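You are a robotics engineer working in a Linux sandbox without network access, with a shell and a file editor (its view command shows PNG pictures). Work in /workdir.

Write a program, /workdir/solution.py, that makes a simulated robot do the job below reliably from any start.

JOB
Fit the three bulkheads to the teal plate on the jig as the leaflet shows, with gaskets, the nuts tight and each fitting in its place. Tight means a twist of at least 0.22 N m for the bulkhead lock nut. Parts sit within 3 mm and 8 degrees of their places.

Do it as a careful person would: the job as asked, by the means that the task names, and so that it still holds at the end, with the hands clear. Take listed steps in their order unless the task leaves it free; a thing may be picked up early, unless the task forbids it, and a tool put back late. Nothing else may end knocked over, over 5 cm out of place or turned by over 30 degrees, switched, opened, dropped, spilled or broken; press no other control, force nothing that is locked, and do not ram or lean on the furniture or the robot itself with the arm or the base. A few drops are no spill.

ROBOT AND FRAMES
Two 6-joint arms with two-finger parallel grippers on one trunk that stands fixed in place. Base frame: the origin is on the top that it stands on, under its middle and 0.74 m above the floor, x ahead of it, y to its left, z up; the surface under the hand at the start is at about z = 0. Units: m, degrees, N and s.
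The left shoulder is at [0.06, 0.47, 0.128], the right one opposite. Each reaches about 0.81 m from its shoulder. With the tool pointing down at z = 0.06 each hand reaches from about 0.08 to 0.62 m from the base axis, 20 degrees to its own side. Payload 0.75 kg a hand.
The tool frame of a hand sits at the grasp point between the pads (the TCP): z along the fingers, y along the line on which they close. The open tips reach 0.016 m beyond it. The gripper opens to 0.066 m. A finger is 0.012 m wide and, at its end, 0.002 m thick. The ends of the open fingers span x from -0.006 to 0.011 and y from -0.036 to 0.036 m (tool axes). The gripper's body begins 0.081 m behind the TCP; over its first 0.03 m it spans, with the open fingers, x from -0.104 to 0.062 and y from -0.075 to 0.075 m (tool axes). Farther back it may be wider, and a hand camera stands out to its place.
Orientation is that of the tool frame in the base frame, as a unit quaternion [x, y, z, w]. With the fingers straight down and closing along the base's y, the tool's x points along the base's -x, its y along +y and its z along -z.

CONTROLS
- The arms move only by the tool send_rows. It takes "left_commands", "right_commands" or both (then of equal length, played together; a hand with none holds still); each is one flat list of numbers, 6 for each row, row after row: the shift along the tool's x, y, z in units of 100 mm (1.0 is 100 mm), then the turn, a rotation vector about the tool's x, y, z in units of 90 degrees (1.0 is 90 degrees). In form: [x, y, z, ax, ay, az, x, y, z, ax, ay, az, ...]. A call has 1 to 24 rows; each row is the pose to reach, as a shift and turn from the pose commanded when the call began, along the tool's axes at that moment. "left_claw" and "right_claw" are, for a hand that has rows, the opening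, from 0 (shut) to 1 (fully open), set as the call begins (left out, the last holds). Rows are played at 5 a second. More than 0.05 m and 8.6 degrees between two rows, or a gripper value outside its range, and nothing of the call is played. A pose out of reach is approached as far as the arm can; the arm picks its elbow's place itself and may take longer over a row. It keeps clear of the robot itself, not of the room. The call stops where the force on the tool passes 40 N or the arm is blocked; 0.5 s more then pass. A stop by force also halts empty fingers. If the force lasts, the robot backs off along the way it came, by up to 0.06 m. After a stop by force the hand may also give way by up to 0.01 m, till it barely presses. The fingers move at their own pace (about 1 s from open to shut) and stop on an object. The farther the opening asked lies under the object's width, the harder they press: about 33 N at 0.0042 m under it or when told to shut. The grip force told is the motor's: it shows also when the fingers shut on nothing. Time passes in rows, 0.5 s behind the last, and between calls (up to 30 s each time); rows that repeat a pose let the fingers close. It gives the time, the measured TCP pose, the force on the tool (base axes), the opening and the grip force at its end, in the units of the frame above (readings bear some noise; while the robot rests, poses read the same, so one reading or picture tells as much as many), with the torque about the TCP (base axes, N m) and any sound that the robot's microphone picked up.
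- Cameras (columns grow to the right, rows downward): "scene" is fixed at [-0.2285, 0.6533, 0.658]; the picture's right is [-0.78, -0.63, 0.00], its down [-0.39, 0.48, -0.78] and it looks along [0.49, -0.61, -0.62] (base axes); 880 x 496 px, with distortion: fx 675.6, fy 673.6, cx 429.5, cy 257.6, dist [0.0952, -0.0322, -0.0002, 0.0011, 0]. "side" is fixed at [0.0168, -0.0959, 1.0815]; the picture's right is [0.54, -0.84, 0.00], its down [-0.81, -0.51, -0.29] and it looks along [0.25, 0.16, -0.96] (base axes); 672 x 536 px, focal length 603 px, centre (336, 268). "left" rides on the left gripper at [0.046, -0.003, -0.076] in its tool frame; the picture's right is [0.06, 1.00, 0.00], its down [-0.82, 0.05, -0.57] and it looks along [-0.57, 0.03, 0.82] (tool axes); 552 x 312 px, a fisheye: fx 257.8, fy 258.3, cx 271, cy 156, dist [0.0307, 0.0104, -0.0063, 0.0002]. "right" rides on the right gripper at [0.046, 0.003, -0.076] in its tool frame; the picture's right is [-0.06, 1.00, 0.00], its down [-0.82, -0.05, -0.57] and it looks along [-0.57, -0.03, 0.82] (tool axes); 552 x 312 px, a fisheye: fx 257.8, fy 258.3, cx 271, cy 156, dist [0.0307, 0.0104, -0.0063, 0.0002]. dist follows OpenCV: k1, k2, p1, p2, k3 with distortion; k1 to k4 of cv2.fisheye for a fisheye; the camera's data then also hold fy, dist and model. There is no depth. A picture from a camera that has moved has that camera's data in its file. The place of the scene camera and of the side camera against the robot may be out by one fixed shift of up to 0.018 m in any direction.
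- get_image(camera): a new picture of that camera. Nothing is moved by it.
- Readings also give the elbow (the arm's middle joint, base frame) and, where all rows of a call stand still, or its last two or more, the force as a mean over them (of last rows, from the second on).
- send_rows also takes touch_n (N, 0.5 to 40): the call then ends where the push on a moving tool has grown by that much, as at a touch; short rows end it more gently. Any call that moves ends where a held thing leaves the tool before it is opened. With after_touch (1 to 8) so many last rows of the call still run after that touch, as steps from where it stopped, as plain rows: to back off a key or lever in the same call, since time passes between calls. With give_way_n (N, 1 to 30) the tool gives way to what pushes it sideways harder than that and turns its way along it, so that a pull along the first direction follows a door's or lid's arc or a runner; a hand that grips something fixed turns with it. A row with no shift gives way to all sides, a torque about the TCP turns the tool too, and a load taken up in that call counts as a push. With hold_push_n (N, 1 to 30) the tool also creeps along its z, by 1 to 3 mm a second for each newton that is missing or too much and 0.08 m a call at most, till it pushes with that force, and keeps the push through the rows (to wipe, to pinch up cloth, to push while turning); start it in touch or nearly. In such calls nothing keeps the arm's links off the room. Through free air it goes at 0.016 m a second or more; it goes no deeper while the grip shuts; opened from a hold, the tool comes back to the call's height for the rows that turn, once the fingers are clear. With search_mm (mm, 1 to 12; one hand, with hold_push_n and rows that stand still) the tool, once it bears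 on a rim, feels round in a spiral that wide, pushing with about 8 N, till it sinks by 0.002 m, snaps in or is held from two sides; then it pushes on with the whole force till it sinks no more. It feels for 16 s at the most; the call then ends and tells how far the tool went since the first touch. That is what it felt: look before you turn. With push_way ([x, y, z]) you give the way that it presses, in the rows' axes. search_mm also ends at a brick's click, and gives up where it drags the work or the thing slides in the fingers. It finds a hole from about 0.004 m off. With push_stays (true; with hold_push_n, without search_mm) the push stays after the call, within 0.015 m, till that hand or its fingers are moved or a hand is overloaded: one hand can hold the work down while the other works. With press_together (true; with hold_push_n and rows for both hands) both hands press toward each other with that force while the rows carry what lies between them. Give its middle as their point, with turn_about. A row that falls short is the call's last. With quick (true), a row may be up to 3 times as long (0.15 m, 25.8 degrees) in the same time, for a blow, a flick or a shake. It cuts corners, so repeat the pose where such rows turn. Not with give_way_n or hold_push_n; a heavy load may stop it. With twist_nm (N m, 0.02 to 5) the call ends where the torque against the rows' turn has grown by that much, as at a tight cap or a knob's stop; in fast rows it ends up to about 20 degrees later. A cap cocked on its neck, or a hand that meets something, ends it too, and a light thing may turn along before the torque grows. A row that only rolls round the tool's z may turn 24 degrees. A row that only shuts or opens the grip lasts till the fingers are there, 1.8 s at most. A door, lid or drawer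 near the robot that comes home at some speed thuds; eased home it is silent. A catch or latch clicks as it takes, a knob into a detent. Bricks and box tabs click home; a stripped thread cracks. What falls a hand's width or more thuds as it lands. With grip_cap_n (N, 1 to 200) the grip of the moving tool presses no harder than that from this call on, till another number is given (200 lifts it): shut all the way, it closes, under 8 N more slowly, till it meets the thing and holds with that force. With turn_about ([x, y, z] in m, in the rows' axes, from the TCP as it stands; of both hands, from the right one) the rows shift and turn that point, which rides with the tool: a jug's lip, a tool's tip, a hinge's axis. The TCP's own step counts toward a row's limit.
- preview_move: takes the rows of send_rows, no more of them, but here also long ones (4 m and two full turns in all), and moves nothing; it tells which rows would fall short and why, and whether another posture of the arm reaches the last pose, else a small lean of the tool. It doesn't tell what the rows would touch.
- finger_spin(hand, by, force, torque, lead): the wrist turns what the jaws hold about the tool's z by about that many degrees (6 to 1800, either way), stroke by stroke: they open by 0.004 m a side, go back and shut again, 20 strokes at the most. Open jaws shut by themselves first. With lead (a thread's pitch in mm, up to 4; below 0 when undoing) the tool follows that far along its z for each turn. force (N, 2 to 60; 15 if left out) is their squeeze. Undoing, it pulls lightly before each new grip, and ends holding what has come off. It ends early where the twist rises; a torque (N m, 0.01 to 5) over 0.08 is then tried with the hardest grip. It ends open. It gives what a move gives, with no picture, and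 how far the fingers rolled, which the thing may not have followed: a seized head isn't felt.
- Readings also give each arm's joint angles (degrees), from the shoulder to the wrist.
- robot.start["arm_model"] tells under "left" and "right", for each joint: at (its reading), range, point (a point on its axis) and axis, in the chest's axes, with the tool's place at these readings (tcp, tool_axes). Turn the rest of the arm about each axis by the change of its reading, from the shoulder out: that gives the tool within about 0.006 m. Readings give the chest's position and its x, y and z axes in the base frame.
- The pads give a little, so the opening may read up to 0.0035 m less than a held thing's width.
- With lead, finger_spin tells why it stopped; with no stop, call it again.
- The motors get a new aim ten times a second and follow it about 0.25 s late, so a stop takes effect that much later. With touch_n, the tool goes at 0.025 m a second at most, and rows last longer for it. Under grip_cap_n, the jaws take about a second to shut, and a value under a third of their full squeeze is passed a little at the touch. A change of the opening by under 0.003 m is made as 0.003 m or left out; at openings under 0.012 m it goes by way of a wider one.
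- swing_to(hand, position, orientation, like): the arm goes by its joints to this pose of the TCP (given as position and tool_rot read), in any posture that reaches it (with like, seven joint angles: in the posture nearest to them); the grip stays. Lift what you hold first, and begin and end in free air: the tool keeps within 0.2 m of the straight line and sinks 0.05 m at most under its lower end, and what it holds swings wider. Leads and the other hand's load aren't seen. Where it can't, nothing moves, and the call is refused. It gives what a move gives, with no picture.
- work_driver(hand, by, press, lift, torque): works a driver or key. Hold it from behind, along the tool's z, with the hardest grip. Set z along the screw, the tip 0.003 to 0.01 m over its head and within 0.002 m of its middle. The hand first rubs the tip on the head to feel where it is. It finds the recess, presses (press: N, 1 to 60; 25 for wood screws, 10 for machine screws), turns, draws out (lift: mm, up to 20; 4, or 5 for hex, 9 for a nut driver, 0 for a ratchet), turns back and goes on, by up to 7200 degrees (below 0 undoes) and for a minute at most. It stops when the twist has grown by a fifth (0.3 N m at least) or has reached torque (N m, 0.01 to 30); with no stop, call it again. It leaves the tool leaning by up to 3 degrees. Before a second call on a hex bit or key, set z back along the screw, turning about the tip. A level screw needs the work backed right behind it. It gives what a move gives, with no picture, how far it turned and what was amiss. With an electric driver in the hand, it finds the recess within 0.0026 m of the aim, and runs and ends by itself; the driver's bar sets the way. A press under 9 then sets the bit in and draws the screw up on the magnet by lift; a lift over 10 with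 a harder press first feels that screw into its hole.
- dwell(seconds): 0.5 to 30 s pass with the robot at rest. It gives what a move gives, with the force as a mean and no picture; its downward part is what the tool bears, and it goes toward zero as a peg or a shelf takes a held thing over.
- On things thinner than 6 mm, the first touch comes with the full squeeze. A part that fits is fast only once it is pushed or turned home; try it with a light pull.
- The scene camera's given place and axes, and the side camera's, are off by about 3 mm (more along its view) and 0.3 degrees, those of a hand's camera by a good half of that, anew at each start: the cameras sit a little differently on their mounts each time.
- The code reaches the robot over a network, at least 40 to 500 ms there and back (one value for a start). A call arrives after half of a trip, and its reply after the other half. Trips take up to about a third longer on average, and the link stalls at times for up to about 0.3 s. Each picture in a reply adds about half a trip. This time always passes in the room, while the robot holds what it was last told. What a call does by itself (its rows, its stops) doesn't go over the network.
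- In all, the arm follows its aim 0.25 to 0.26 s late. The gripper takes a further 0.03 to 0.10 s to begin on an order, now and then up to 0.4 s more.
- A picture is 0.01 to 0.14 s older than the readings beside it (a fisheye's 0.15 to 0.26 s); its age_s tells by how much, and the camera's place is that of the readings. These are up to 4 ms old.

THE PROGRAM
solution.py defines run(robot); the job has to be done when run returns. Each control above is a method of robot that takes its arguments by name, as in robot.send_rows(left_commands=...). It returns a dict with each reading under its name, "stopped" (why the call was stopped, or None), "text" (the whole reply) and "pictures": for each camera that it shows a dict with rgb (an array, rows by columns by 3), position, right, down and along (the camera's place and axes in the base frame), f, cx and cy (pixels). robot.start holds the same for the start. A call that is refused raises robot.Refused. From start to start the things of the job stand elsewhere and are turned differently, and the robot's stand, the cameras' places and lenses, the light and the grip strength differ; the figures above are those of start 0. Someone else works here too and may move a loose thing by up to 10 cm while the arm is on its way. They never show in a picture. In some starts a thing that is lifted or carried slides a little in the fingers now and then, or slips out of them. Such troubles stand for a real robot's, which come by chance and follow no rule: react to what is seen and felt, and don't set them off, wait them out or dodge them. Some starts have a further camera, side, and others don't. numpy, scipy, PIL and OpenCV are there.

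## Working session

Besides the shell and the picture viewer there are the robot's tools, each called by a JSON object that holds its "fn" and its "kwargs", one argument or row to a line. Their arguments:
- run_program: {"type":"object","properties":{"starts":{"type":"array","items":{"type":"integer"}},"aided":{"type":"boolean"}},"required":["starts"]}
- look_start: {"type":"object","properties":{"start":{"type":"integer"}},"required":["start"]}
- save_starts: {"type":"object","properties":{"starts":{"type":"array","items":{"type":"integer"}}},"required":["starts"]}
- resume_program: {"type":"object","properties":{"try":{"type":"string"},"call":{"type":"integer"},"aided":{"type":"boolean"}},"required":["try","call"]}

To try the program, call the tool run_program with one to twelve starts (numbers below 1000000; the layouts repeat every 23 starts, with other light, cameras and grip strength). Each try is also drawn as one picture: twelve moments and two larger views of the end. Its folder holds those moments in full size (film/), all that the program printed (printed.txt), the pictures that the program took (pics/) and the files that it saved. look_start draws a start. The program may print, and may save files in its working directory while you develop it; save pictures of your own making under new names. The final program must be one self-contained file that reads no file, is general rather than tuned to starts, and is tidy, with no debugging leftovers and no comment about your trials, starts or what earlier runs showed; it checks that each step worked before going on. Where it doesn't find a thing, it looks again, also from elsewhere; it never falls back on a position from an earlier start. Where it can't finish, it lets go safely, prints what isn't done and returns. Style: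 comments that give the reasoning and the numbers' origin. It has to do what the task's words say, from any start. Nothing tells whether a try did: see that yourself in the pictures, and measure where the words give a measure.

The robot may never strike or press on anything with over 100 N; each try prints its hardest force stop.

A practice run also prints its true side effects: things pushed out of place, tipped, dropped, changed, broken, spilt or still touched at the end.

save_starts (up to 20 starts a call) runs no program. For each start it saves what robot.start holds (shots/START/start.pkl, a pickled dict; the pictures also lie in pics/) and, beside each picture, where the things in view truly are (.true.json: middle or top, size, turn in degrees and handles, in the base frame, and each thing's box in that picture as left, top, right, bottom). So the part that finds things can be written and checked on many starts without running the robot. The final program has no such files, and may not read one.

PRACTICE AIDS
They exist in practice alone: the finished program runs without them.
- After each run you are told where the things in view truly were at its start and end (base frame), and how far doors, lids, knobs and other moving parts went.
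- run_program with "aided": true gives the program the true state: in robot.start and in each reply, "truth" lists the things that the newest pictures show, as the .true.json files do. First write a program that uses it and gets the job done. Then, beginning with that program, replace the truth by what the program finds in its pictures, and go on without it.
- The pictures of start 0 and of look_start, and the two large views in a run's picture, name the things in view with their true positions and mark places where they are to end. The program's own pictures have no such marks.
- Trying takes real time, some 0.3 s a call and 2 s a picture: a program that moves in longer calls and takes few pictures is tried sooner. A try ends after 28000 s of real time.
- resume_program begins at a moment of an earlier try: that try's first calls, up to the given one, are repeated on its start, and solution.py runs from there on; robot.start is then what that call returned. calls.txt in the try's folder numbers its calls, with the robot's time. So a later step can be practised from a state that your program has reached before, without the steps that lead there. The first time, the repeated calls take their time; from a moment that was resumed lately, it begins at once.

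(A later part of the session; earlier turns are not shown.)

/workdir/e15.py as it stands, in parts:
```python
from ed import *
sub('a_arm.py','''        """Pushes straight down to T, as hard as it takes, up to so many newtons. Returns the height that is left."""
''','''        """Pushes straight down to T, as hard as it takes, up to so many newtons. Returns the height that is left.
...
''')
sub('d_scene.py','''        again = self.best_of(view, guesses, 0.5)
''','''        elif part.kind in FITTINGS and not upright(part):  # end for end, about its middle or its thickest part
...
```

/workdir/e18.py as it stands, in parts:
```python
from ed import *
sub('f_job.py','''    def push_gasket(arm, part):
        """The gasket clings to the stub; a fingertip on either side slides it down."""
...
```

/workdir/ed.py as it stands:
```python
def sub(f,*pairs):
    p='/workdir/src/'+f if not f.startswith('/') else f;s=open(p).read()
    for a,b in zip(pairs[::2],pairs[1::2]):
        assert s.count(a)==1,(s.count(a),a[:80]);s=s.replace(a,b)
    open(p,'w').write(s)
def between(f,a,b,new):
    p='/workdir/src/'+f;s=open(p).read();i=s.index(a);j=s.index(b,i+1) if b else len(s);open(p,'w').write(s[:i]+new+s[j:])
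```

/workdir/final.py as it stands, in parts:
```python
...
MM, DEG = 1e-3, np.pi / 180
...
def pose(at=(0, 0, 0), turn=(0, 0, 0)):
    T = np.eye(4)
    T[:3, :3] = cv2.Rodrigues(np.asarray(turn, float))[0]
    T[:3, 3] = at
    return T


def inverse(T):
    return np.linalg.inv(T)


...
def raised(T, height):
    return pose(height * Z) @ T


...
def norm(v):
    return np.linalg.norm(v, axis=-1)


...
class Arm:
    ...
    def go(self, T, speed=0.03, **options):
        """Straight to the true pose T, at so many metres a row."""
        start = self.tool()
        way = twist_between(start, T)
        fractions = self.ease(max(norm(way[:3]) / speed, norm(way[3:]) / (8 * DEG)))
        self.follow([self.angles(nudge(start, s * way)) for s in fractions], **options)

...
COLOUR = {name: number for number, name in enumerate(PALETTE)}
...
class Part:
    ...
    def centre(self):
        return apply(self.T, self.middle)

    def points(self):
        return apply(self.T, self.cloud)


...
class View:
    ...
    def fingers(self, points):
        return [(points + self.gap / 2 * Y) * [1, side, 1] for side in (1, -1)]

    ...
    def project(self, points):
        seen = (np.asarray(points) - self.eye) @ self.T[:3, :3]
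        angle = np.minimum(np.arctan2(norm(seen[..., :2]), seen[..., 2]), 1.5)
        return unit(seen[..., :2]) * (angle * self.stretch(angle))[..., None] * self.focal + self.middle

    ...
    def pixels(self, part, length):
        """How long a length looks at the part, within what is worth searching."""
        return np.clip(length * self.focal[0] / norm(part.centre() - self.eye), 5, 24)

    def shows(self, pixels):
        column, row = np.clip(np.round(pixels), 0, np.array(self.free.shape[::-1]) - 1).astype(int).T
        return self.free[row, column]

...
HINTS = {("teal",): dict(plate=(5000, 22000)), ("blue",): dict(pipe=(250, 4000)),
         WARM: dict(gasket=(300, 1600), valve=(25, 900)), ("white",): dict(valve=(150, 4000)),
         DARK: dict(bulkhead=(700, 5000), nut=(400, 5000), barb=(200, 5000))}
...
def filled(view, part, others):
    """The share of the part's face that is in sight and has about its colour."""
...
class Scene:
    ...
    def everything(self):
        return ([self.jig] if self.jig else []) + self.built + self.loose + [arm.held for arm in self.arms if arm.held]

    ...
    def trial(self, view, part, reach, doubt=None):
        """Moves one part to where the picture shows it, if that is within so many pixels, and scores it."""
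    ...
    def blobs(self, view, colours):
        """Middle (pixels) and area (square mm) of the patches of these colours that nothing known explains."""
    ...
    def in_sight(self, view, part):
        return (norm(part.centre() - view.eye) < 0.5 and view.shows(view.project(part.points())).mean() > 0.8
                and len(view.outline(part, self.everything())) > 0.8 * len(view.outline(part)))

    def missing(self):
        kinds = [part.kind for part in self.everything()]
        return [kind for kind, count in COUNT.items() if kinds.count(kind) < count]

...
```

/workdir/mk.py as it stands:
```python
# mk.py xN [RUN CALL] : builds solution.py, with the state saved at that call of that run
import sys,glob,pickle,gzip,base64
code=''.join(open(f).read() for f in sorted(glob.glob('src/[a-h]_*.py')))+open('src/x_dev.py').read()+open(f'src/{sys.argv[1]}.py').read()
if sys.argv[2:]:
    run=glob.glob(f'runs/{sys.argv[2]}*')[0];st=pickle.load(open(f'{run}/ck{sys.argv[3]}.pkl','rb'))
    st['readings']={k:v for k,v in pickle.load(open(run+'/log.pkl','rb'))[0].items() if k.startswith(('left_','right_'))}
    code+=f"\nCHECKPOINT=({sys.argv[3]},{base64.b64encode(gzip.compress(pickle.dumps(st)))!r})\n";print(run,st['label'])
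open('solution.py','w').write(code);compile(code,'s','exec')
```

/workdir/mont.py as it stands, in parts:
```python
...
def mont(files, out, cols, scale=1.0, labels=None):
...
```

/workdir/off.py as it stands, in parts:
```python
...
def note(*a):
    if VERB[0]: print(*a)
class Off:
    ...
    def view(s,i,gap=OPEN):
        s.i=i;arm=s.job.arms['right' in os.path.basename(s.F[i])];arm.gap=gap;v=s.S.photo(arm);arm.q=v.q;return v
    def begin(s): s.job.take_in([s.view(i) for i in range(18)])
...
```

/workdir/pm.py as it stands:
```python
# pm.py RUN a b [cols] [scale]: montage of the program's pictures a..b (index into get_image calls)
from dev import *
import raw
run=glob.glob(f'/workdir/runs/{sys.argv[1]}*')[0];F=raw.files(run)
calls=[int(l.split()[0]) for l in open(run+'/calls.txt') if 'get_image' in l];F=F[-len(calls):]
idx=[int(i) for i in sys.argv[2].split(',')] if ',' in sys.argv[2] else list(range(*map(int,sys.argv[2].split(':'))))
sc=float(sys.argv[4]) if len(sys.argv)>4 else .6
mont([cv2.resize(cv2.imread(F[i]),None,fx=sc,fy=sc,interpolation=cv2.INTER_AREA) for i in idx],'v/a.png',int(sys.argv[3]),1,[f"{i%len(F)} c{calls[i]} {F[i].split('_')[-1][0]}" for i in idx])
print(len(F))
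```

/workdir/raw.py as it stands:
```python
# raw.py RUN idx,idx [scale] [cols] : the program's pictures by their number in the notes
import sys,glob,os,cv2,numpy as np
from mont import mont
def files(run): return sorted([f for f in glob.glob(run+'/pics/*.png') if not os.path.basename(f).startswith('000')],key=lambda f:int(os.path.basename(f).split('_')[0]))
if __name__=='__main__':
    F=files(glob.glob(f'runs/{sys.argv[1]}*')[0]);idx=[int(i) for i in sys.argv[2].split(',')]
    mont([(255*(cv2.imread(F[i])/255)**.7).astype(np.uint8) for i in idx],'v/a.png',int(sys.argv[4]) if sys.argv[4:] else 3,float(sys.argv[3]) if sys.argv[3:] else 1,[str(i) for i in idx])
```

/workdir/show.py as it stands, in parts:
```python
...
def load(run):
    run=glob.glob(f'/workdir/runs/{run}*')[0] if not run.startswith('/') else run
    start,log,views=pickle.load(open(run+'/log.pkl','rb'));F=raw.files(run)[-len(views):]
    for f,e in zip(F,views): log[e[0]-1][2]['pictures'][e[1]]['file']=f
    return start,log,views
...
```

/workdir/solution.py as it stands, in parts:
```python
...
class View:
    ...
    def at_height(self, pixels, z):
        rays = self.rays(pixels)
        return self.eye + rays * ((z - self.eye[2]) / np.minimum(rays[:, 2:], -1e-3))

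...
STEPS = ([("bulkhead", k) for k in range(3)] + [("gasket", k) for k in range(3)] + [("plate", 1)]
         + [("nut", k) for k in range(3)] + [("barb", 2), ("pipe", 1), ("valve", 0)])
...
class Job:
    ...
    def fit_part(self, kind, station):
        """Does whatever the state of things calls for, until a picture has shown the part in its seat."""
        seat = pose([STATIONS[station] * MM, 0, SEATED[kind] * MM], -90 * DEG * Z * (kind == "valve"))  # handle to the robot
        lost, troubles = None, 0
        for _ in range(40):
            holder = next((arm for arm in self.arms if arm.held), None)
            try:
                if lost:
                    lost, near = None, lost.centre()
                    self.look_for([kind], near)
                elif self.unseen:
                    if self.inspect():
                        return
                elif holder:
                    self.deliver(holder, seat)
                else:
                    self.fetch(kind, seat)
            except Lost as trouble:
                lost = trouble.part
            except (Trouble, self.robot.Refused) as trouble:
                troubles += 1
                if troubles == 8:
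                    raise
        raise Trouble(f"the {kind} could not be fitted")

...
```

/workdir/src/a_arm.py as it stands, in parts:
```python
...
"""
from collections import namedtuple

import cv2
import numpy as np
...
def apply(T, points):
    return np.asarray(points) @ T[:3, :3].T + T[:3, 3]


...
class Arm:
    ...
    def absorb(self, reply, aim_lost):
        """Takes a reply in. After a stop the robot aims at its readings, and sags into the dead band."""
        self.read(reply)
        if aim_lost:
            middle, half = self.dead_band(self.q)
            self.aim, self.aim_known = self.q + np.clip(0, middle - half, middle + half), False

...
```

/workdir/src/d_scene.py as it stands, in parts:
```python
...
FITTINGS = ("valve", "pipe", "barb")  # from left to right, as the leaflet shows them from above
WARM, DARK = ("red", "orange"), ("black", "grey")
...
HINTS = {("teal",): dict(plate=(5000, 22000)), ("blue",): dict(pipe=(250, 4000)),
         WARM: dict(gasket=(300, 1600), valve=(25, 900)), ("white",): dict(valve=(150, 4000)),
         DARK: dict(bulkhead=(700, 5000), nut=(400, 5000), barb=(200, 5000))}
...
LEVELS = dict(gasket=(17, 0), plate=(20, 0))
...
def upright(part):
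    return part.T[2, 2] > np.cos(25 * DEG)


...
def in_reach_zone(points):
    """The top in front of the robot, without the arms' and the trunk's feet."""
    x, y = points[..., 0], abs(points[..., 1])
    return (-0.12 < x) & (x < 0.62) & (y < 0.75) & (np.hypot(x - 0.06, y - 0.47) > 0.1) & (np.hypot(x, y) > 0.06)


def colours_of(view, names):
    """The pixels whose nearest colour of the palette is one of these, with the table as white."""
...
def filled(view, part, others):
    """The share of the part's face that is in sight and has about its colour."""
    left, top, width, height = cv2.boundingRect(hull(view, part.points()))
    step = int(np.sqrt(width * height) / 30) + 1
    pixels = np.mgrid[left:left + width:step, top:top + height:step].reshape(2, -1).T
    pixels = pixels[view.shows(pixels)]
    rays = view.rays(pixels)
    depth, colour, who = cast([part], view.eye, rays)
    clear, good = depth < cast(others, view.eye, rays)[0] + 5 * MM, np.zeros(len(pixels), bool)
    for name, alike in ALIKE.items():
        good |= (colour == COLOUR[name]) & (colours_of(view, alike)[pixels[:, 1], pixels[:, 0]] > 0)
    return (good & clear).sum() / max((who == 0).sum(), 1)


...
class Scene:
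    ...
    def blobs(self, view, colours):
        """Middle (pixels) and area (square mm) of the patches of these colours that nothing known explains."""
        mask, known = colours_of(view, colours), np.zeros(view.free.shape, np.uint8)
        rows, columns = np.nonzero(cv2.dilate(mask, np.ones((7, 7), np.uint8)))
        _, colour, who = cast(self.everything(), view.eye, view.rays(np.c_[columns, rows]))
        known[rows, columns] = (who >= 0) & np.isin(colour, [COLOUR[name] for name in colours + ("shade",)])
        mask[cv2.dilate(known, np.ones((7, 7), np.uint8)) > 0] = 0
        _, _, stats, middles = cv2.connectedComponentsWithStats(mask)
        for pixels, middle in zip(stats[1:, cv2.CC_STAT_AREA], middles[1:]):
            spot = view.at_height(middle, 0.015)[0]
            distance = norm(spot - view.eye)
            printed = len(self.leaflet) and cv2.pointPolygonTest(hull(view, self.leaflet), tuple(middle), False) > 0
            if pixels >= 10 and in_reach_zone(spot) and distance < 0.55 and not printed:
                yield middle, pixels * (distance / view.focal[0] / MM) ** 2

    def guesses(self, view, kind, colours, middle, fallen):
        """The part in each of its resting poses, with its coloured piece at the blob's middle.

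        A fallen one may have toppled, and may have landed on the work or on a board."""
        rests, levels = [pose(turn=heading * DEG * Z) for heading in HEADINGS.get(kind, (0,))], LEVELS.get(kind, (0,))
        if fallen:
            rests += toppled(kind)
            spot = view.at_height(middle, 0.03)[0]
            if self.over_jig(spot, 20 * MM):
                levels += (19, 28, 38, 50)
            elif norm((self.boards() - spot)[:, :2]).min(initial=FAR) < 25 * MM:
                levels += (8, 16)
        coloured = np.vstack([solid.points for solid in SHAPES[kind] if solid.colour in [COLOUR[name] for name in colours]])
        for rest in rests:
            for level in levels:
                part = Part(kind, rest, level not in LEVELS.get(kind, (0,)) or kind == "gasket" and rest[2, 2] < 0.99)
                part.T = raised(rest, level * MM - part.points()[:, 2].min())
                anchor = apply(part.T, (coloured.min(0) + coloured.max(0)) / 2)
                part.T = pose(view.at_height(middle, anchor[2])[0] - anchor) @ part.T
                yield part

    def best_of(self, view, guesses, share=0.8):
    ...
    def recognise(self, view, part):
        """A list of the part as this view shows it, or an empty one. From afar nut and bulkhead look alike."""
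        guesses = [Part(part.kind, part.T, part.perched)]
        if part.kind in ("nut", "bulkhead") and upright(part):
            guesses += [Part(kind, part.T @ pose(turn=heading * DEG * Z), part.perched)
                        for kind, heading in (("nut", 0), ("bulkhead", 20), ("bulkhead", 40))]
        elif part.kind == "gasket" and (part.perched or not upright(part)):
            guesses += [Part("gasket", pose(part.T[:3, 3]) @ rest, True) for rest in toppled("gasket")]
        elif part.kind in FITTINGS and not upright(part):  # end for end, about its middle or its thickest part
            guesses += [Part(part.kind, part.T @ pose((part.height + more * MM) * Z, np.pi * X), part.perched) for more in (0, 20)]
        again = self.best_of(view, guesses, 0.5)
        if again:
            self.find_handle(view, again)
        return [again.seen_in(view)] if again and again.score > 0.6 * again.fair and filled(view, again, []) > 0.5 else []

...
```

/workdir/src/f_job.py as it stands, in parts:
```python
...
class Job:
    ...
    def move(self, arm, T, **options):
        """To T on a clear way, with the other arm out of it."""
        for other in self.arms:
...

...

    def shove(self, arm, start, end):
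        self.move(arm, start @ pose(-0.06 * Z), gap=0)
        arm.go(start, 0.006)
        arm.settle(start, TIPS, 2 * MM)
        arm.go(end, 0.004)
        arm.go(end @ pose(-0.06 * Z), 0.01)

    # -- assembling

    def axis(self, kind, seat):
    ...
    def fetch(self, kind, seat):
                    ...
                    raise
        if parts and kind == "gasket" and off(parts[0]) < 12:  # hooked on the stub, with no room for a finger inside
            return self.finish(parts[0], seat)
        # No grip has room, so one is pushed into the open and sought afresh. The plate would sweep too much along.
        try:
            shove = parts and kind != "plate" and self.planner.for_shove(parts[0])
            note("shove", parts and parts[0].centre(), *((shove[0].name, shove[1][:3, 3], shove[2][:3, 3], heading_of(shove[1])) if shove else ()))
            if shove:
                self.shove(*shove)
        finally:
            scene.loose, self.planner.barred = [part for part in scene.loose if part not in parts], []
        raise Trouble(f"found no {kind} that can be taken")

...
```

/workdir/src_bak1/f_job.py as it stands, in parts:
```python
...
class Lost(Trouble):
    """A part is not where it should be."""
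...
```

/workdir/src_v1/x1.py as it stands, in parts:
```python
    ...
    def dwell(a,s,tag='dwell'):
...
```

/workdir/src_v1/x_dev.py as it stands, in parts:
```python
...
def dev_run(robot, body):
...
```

```bash
cd /workdir && cp -r src src_bak6 && cat > e19.py <<'EOF'
from ed import *
sub('d_scene.py','''        good |= (colour == COLOUR[name]) & (colours_of(view, alike)[pixels[:, 1], pixels[:, 0]] > 0)
''','''        mask = colours_of(view, alike)
        if name == "red":  # blur takes a pixel off either side, which is half of a gasket's wall from afar
            mask = cv2.dilate(mask, np.ones((3, 3), np.uint8))
        good |= (colour == COLOUR[name]) & (mask[pixels[:, 1], pixels[:, 0]] > 0)
''','gasket=(300, 1600)','gasket=(200, 1600)',
'''        elif part.kind in FITTINGS and not upright(part):  # end for end''','''        elif part.kind in LEVELS and not part.perched:  # a single far picture hardly tells its rest from the table
            guesses = [Part(part.kind, raised(part.T, level * MM - part.T[2, 3])) for level in LEVELS[part.kind]]
        elif part.kind in FITTINGS and not upright(part):  # end for end''')
sub('f_job.py','''    def shove(self, arm, start, end):
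        self.move(arm, start @ pose(-0.06 * Z), gap=0)
''','''    def shove(self, part, arm, start, end):
        """Pushes the part along with shut fingers. Where it comes to rest has to be seen."""
        self.move(arm, start @ pose(-0.06 * Z), gap=0)
''','''        arm.go(end @ pose(-0.06 * Z), 0.01)
''','''        arm.go(end @ pose(-0.06 * Z), 0.01)
        part.T = end @ inverse(start) @ part.T
        raise Lost(part)
''','self.shove(*shove)','self.shove(parts[0], *shove)')
EOF
python e19.py && ls shots/1000 shots/1000/pics && python -c "
import json;d=json.load(open('/workdir/shots/1016/pics/000_scene.true.json'));print(str(d)[:700])"
```

```text
shots/1000:
pics
start.pkl

shots/1000/pics:
000_left.json
000_left.png
000_left.true.json
000_right.json
000_right.png
000_right.true.json
000_scene.json
000_scene.png
000_scene.true.json
000_side.json
000_side.png
000_side.true.json
{'time_s': 0.0, 'things': [{'name': 'bulkhead plate', 'centre': [0.276, 0.177, 0.024], 'size': [0.25, 0.058, 0.008], 'yaw': -89.0, 'tilt': 0, 'foot_top_z': [0.02, 0.028], 'box': [239, 245, 349, 339]}, {'name': 'small bulkhead', 'centre': [0.064, -0.1, 0.016], 'size': [0.044, 0.051, 0.032], 'yaw': -75.0, 'tilt': 0, 'foot_top_z': [0.0, 0.032], 'box': [445, 258, 464, 279]}, {'name': 'bulkhead gasket', 'centre': [0.349, -0.007, 0.019], 'size': [0.044, 0.044, 0.004], 'yaw': -83.0, 'tilt': 0, 'foot_top_z': [0.017, 0.021], 'box': [331, 214, 349, 230]}, {'name': 'small bulkhead', 'centre': [0.049, 0.281, 0.016], 'size': [0.044, 0.051, 0.032], 'yaw': 172.0, 'tilt': 0, 'foot_top_z': [0.0, 0.032], 'box
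```

```bash
cd /workdir && cat > t58.py <<'EOF'
from off import *
NAMES={'bulkhead plate':'plate','small bulkhead':'bulkhead','bulkhead gasket':'gasket','drain valve':'valve','overflow pipe':'pipe','return barb':'barb','bulkhead lock nut':'nut'}
for n in map(int,sys.argv[1:]):
    o=Off(f'0[34][90]_start{n}');o.begin();S=o.S
    tr={}
    for f in glob.glob(f'shots/{n}/pics/*.true.json'):
        for t in json.load(open(f))['things']:
            if t['name'] in NAMES: tr[tuple(t['centre'])]=NAMES[t['name']]
    out=[]
    for p in S.loose:
        c=[np.array(c) for c,k in tr.items() if k==p.kind]
        if not c: continue
        d=min((p.centre()-x for x in c),key=norm)*1e3
        if norm(d[:2])>9 or abs(d[2])>5 or p.score<.7: out.append(f"{p.kind}{d.round().astype(int).tolist()} s{p.score:.2f}")
    print(n,len(S.loose),S.missing(),out,flush=True)
EOF
(python t58.py $(seq 1000 1010) > o1.txt 2>&1 & python t58.py 1011 1012 1013 1014 1015 1016 1017 1018 1019 1021 1022 > o2.txt 2>&1; wait); cat o1.txt o2.txt
```

```text
1000 13 [] ['valve[6, -1, -1] s0.68', 'barb[6, -4, 6] s0.81']
1001 13 [] ['gasket[-3, 1, 0] s0.68', 'barb[-1, -4, 6] s0.89']
1002 12 ['plate'] []
1003 13 [] ['barb[3, -1, 8] s0.84']
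1004 13 [] ['bulkhead[-6, -7, 0] s0.98', 'nut[-10, -4, 0] s0.98']
1005 12 ['pipe'] ['gasket[-1, -2, 0] s0.70']
1006 13 [] ['nut[10, 2, 0] s0.99', 'valve[10, 1, -1] s0.76', 'pipe[10, 1, 2] s0.96', 'nut[11, 1, 0] s0.94']
1007 12 ['pipe'] ['barb[3, -2, 6] s0.88']
1008 13 [] ['gasket[2, -1, 0] s0.68']
1009 13 [] []
1010 12 ['bulkhead'] []
1011 13 [] ['nut[-8, -6, 0] s0.98']
1012 13 [] ['barb[4, 2, 5] s0.84']
1013 11 ['plate', 'nut', 'pipe'] ['bulkhead[52, -225, 0] s0.53', 'barb[4, 0, 8] s0.80', 'valve[6, 2, 5] s0.87']
1014 13 [] ['nut[-11, -2, 0] s0.99', 'pipe[-7, -6, 4] s0.91']
1015 12 ['pipe'] []
1016 13 [] []
1017 13 [] ['plate[-1, 0, 0] s0.63', 'barb[-1, -3, 6] s0.94']
1018 13 [] ['barb[-4, -4, 7] s0.91', 'valve[-2, 0, 6] s0.85']
1019 12 ['pipe'] ['plate[8, -5, 0] s0.77', 'gasket[6, -8, 0] s0.79', 'bulkhead[10, -2, 0] s0.92', 'barb[3, -3, 7] s0.96']
1021 12 ['valve'] ['nut[10, 2, 0] s0.98', 'barb[7, 3, 6] s0.92', 'pipe[9, 4, 2] s0.96', 'nut[10, 3, 0] s0.98', 'nut[10, 4, 0] s0.98']
1022 13 [] ['gasket[1, -9, 0] s0.76', 'bulkhead[5, -11, 0] s0.97', 'nut[-7, -8, 0] s0.99', 'valve[-5, -8, -4] s0.67']
```

```bash
cd /workdir && cat > t59.py <<'EOF'
from off import *
NAMES={'bulkhead plate':'plate','small bulkhead':'bulkhead','bulkhead gasket':'gasket','drain valve':'valve','overflow pipe':'pipe','return barb':'barb','bulkhead lock nut':'nut'}
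ims=[];lab=[]
for arg in sys.argv[1:]:
    n,kind=arg.split(':');o=Off(f'0[34][90]_start{n}');o.begin();S=o.S
    tr={}
    for f in glob.glob(f'shots/{n}/pics/*.true.json'):
        for t in json.load(open(f))['things']:
            if NAMES.get(t['name'])==kind: tr[tuple(t['centre'])]=t
    for c,t in tr.items():
        if any(p.kind==kind and norm(p.centre()-c)<.03 for p in S.loose): continue
        print(n,kind,c,t['tilt'],t['foot_top_z']);row=[]
        if t['tilt']>20: continue
        for i in range(18):
            v=o.view(i);g=Part(kind,pose([c[0],c[1],t['foot_top_z'][0]],t['yaw']*DEG*Z))
            sh=v.shows(v.project(g.points())).mean()
            if sh>.6:
                px=v.project(g.centre()[None])[0];cols=[k for k in HINTS if kind in HINTS[k]][0]
                b=[int(a) for m,a in S.blobs(v,cols) if norm(m-px)<40];ins=S.in_sight(v,g)
                s=S.trial(v,g,v.pixels(g,.012));row.append(f"{i}:d{norm(g.centre()-v.eye):.2f} sh{sh:.1f}{'*'*int(ins)} {b} s{s:.2f} f{filled(v,g,S.everything()):.2f}")
                u,w=px.round().astype(int);ims.append(np.pad(cv2.imread(o.F[i]),((70,70),(70,70),(0,0)))[w:w+140,u:u+140]);lab.append(f"{n} {i}")
        print('   ',' | '.join(row))
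mont(ims,'v/a.png',10,1,lab)
EOF
python t59.py 1005:pipe 1007:pipe 1015:pipe 1019:pipe 1002:plate 1013:plate 1013:pipe 1013:nut 1010:bulkhead
```

```text
1005 pipe (0.075, -0.163, 0.048) 0 [0.0, 0.095]
    5:d0.57 sh1.0 [] s0.97 f0.93 | 6:d0.55 sh1.0 [] s0.97 f0.94 | 8:d0.78 sh0.7 [] s0.97 f0.93 | 15:d0.34 sh1.0* [36, 708] s0.98 f0.91 | 16:d0.33 sh1.0* [370] s0.77 f0.88 | 17:d0.52 sh1.0 [] s0.92 f0.93
1007 pipe (0.067, -0.086, 0.048) 0 [0.0, 0.095]
    5:d0.52 sh0.7 [] s0.97 f0.93 | 6:d0.50 sh1.0* [] s0.96 f0.96 | 8:d0.71 sh1.0 [] s0.96 f0.91 | 13:d0.44 sh1.0* [] s0.80 f0.96 | 14:d0.35 sh1.0* [] s0.88 f0.95 | 15:d0.39 sh1.0* [] s0.82 f0.99 | 17:d0.57 sh1.0 [] s0.79 f0.97
1015 pipe (0.111, -0.174, 0.048) 0 [0.0, 0.095]
    4:d0.57 sh1.0 [] s0.97 f0.93 | 5:d0.56 sh1.0 [] s0.95 f0.93 | 14:d0.32 sh1.0* [313, 26] s0.69 f0.93 | 15:d0.33 sh1.0* [411] s0.83 f0.92 | 16:d0.32 sh1.0* [222, 63] s0.68 f0.82 | 17:d0.50 sh1.0* [] s0.94 f0.90
1019 pipe (0.13, -0.103, 0.048) 0 [0.0, 0.095]
    5:d0.51 sh1.0* [] s0.96 f0.91 | 6:d0.49 sh1.0* [] s0.97 f0.93 | 8:d0.71 sh1.0 [] s0.89 f0.91 | 13:d0.39 sh1.0* [995] s0.90 f0.88 | 14:d0.32 sh1.0* [402] s0.62 f0.91 | 15:d0.35 sh1.0* [247, 312] s0.97 f0.92 | 16:d0.34 sh1.0* [117, 381] s0.95 f0.88 | 17:d0.54 sh1.0 [] s0.97 f0.82
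1002 plate (0.23, 0.356, 0.024) 0 [0.02, 0.028]
    0:d0.32 sh0.7 [9692] s0.83 f0.94 | 7:d0.36 sh1.0* [5851] s0.60 f0.41 | 8:d0.38 sh0.7 [9549] s0.78 f0.96 | 13:d0.71 sh1.0 [] s0.71 f0.62 | 14:d0.70 sh0.8 [] s0.68 f0.69 | 17:d0.93 sh0.6 [] s0.84 f0.21
1013 plate (0.193, 0.333, 0.024) 0 [0.02, 0.028]
    8:d0.38 sh1.0* [5714] s0.53 f0.42 | 13:d0.69 sh1.0 [] s0.64 f0.73 | 14:d0.68 sh0.6 [] s0.58 f0.72 | 15:d0.62 sh0.6 [] s0.54 f0.87 | 17:d0.91 sh1.0 [] s0.84 f0.82
1013 pipe (0.132, -0.359, 0.048) 0 [0.0, 0.095]
    4:d0.72 sh1.0 [] s0.86 f1.00 | 5:d0.71 sh1.0 [] s0.88 f0.97 | 6:d0.64 sh1.0 [] s0.89 f0.99 | 17:d0.36 sh1.0* [61, 180, 337] s0.98 f0.95
1013 nut (0.09, -0.104, 0.008) 0 [0.0, 0.015]
    4:d0.54 sh0.9 [] s0.97 f0.65 | 5:d0.52 sh1.0 [] s0.98 f0.70 | 6:d0.47 sh1.0 [] s0.98 f0.65 | 8:d0.73 sh1.0 [] s0.99 f0.71 | 12:d0.43 sh1.0 [] s0.95 f0.32 | 14:d0.39 sh1.0 [] s0.77 f0.38 | 15:d0.36 sh1.0 [] s0.24 f0.43 | 16:d0.37 sh1.0 [] s0.54 f0.40 | 17:d0.57 sh1.0 [727] s0.84 f0.37
1010 bulkhead (0.06, 0.337, 0.016) 0 [0.0, 0.032]
    7:d0.43 sh1.0* [] s0.97 f1.00 | 14:d0.65 sh1.0 [] s0.78 f1.00 | 15:d0.71 sh1.0 [] s0.79 f0.99 | 17:d0.94 sh0.8 [] s0.82 f1.00
```

View /workdir/v/a.png

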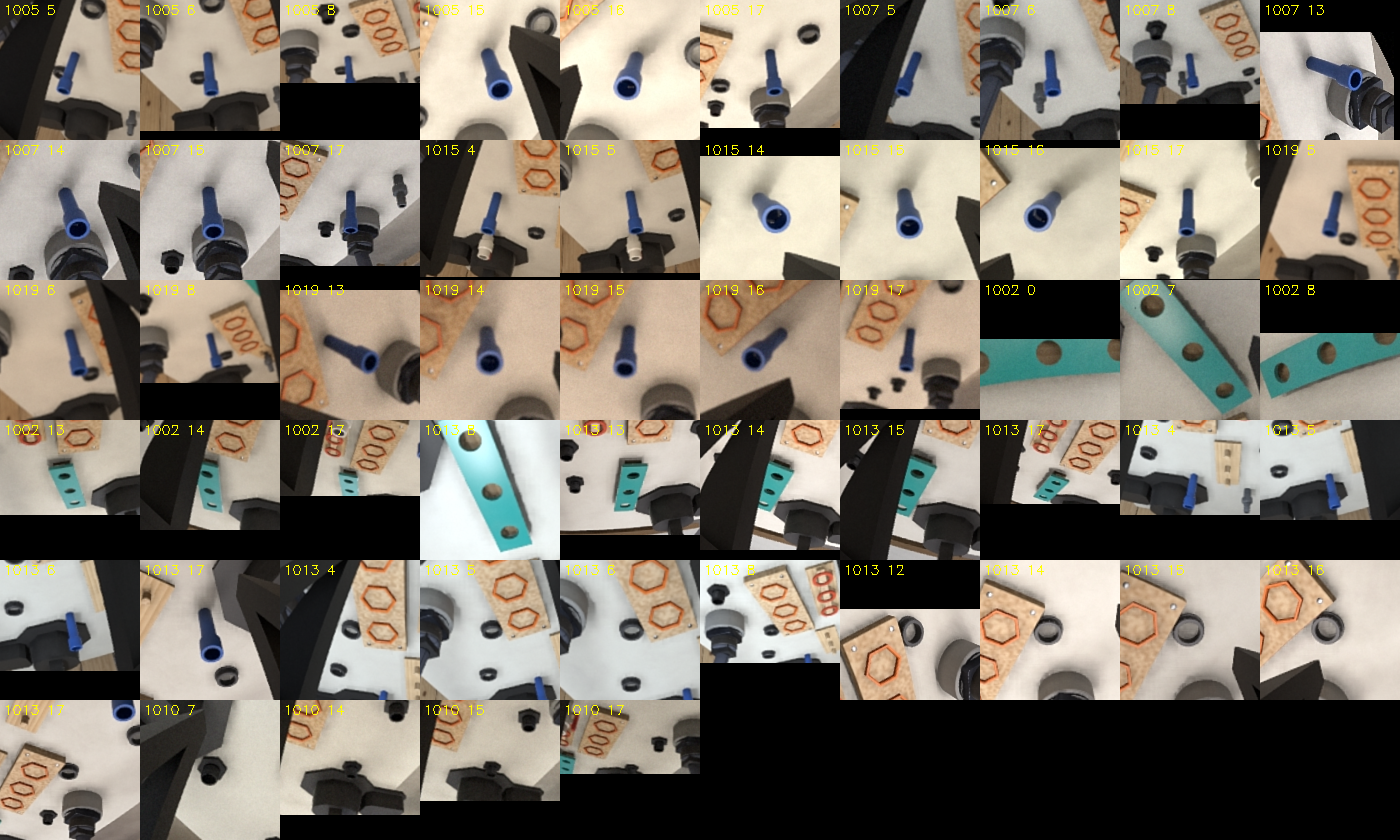

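```bash
cd /workdir && cat > e20.py <<'EOF'
from ed import *
sub('d_scene.py','''            if pixels >= 10 and in_reach_zone(spot) and distance < 0.55 and not printed:
''','''            # A tall fitting's top may show in front of the robot's feet; dark patches there are the robot itself.
            on_top = in_reach_zone(spot) or colours != DARK and in_reach_zone(view.at_height(middle, 0.08)[0])
            if pixels >= 10 and on_top and distance < 0.55 and not printed:
''','''        for rest in rests:
            for level in levels:
                part = Part(kind, rest, level not in LEVELS.get(kind, (0,)) or kind == "gasket" and rest[2, 2] < 0.99)
                part.T = raised(rest, level * MM - part.points()[:, 2].min())
                anchor = apply(part.T, (coloured.min(0) + coloured.max(0)) / 2)
                part.T = pose(view.at_height(middle, anchor[2])[0] - anchor) @ part.T
                yield part
''','''        anchors = [(coloured.min(0) + coloured.max(0)) / 2] + [90 * MM * Z] * (kind == "pipe")  # its shaft may pass for black
        for rest, level, anchor in product(rests, levels, anchors):
            part = Part(kind, rest, level not in LEVELS.get(kind, (0,)) or kind == "gasket" and rest[2, 2] < 0.99)
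            part.T = raised(rest, level * MM - part.points()[:, 2].min())
            anchor = apply(part.T, anchor)
            part.T = pose(view.at_height(middle, anchor[2])[0] - anchor) @ part.T
            yield part
''')
sub('a_arm.py','from collections import namedtuple\n','from collections import namedtuple\nfrom itertools import product\n')
EOF
python e20.py && (python t58.py 1005 1007 1013 1021 > o1.txt 2>&1 & python t58.py 1015 1019 1014 1009 > o2.txt 2>&1; wait); cat o1.txt o2.txt
cat > src/x21.py <<'EOF'
def body(job):
    r=job.robot.dwell(seconds=0.5)
    for a in job.arms:
        a.absorb(r,True)
    job.parked.discard(job.arms[1])
    try:
        for kind,k in STEPS[len(job.scene.built):][:1]:
            job.fit_part(kind,k)
        print('ALL DONE')
    except Trouble as t: print('FAILED',t);note('FAILED',str(t))
def run(robot): dev_run(robot,body)
EOF
python mk.py x21 043_start1016 530 && sed -i 's/for _ in range(40):/for _ in range(8):/' solution.py && python - <<'EOF'
import pickle,numpy as np
st=pickle.load(open('/workdir/runs/043_start1016/ck530.pkl','rb'));print([(p['kind'],p['T'][:3,3].round(3),p['T'][2,2].round(2)) for p in st['loose'] if p['kind']=='gasket'],len(st['built']))
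EOF
```

```text
1005 13 [] ['gasket[-1, -2, 0] s0.70']
1007 13 [] ['pipe[-5, 3, -13] s0.89', 'barb[3, -2, 6] s0.88']
1013 12 ['plate', 'nut'] ['bulkhead[52, -225, 0] s0.53', 'barb[4, 0, 8] s0.80', 'valve[6, 2, 5] s0.87']
1021 12 ['valve'] ['nut[10, 2, 0] s0.98', 'barb[7, 3, 6] s0.92', 'pipe[9, 4, 2] s0.96', 'nut[10, 3, 0] s0.98', 'nut[10, 4, 0] s0.98']
1015 13 [] ['pipe[2, 4, -13] s0.82']
1019 13 [] ['plate[8, -5, 0] s0.77', 'gasket[6, -8, 0] s0.79', 'bulkhead[10, -2, 0] s0.92', 'barb[3, -3, 7] s0.96']
1014 13 [] ['nut[-11, -2, 0] s0.99', 'pipe[-7, -6, 4] s0.91']
1009 13 [] []
runs/043_start1016 None
[] 5
```

```bash
cd /workdir && cat > e21.py <<'EOF'
from ed import *
sub('d_scene.py','''        elif part.kind in FITTINGS and not upright(part):  # end for end''','''        elif part.kind in FITTINGS and upright(part) and not part.perched:  # on the table or on its 8 mm board
            guesses = [Part(part.kind, raised(part.T, np.clip(part.T[2, 3], 0, 8 * MM) - part.T[2, 3]))]
        elif part.kind in FITTINGS and not upright(part):  # end for end''')
EOF
python e21.py && (python t58.py 1007 > o1.txt 2>&1 & python t58.py 1015 > o2.txt 2>&1; wait); cat o1.txt o2.txt; python mk.py x21 043_start1016 530 && sed -i 's/for _ in range(40):/for _ in range(8):/' solution.py
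```

```text
1007 13 [] ['pipe[-3, 1, -9] s0.88', 'barb[3, -2, 6] s0.88']
1015 13 [] ['pipe[4, 2, -8] s0.81']
runs/043_start1016 None
```

{"fn": "resume_program", "kwargs": {
  "try": "043_start1016",
  "call": 331
}}

```text
start 1016: the program ran to its end; ended at 790 s after 91 calls; force stops 1, the hardest at 41 N; side effects: none; picture: runs/046_start1016/film.png
truly, at the start (base frame, m): bulkhead plate middle [0.276, 0.177, 0.024], turned -89.0 degrees; small bulkhead middle [0.064, -0.1, 0.016], turned -75.0 degrees; bulkhead gasket middle [0.349, -0.007, 0.019], turned -83.0 degrees; small bulkhead middle [0.049, 0.281, 0.016], turned 172.0 degrees; bulkhead gasket middle [0.358, -0.076, 0.019], turned -83.0 degrees; small bulkhead middle [0.368, 0.081, 0.016], turned 155.0 degrees; bulkhead gasket middle [0.366, -0.146, 0.019], turned -83.0 degrees; drain valve middle [0.052, -0.283, 0.044], turned -127.0 degrees; overflow pipe middle [0.45, -0.355, 0.048], turned -61.0 degrees; return barb middle [0.206, -0.412, 0.037], turned -66.0 degrees; bulkhead lock nut middle [0.177, -0.292, 0.008], turned -51.0 degrees; bulkhead lock nut middle [0.076, -0.194, 0.008], turned 112.0 degrees; bulkhead lock nut middle [0.367, -0.324, 0.008], turned -148.0 degrees; gasket board middle [0.358, -0.076, 0.009], turned -83.0 degrees; fitting board middle [0.275, -0.38, 0.014], turned -90.0 degrees; plate rest middle [0.276, 0.177, 0.01], turned -89.0 degrees
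truly, at the end (base frame, m): bulkhead plate middle [0.276, 0.177, 0.024], turned -89.0 degrees; small bulkhead middle [0.207, -0.185, 0.034], turned -150.0 degrees; bulkhead gasket middle [0.207, -0.185, 0.028], turned -125.0 degrees; small bulkhead middle [0.208, -0.015, 0.034], turned -150.0 degrees; bulkhead gasket middle [0.208, -0.014, 0.028], turned -94.0 degrees; small bulkhead middle [0.208, -0.099, 0.034], turned 150.0 degrees; bulkhead gasket middle [0.208, -0.099, 0.028], turned -109.0 degrees; drain valve middle [0.052, -0.283, 0.044], turned -127.0 degrees; overflow pipe middle [0.45, -0.355, 0.048], turned -61.0 degrees; return barb middle [0.206, -0.412, 0.037], turned -66.0 degrees; bulkhead lock nut middle [0.177, -0.292, 0.008], turned -51.0 degrees; bulkhead lock nut middle [0.076, -0.194, 0.008], turned 112.0 degrees; bulkhead lock nut middle [0.367, -0.324, 0.008], turned -148.0 degrees; fitting board middle [0.275, -0.38, 0.014], turned -90.0 degrees; gasket board middle [0.358, -0.076, 0.009], turned -83.0 degrees; bulkhead leaflet middle [0.585, -0.093, 0.133], turned -84.0 degrees
ALL DONE
```

```bash
cd /workdir; grep -v " jig score\|at seat" runs/046_start1016/notes.txt | cut -c1-150 | head -60; cat runs/040_start1021/printed.txt | tail -5; python pm.py 040_start1021 -12:0 4 0.5
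```

```text
#531 p-1 == gasket 2
#575 p17 seen [] 9
#582 p18 press 0 [0.3 1.3 26.4 -0.0 0.1 0.1] [0.8 2.6 -2.2]
#583 p18 press 0 [0.6 0.5 21.2 -0.1 -0.1 0.1] [-0.8 -0.5 -3.1]
#584 p18 press 0 [0.1 0.9 16.1 0.1 0.1 -0.1] [-0.6 1.2 -2.4]
#585 p18 press 0 [0.0 -0.3 11.9 0.0 -0.1 -0.2] [-0.6 -1.0 -0.7]
#586 p18 press 0 [-0.1 0.9 11.2 0.3 -0.1 0.1] [-0.6 -1.1 9.7]
#587 p18 press 5 [0.1 1.0 11.3 0.3 -0.2 -0.1] [-3.3 -3.1 13.8]
#588 p18 press 10 [-0.0 1.0 11.3 0.5 -0.0 0.1] [-1.7 -2.8 17.4]
#589 p18 STOP send_rows stopped in row 6 (right hand): the force on the tool passed its limit at 41 N (the readings are from after the stop); the comm
#589 p18 pushed 99.16 False 11.26
#594 p19 placed gasket 0.85 [-0.7 0.1 19.0 24.5 -25.6 -88.0]
#597 p20 placed gasket 0.58 [1.8 -0.2 2.2 0.0 0.1 -0.0]
#610 p21 press 0 [1.9 1.3 22.7 0.5 -0.4 0.2] [0.4 -0.3 2.3]
#611 p21 press 5 [1.3 0.5 17.7 -0.0 -0.1 0.1] [3.3 6.3 5.0]
#612 p21 press 5 [1.3 1.2 13.9 0.1 -0.2 0.1] [0.5 -2.7 1.1]
#613 p21 press 5 [1.4 0.7 10.3 0.3 -0.4 0.0] [-0.3 -2.3 0.7]
#614 p21 press 5 [1.4 1.1 5.8 0.0 -0.1 0.0] [2.6 5.7 8.7]
#615 p21 press 5 [1.6 1.2 4.1 0.1 -0.2 -0.0] [2.9 5.3 7.7]
#616 p21 press 5 [0.1 -0.6 -1.2 -0.0 0.0 0.1] [0.2 1.9 -0.2]
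#617 p21 pushed 88.51 True -1.07
#621 p22 placed gasket 0.70 [-0.5 -0.4 0.9 0.5 -0.4 0.0]
Stopped: the right arm was stopped. Not done: valve at station 1.
While clearing off: the right arm was stopped
While clearing off: the right arm was stopped
While clearing off: the right arm was stopped
150
```

```bash
cd /workdir && python fin.py && cp final.py final_v2.py && rm -rf src_v2 && cp -r src src_v2
```

```text
unused arg uprights eye
undefined set() lines 1943 longest 141
```

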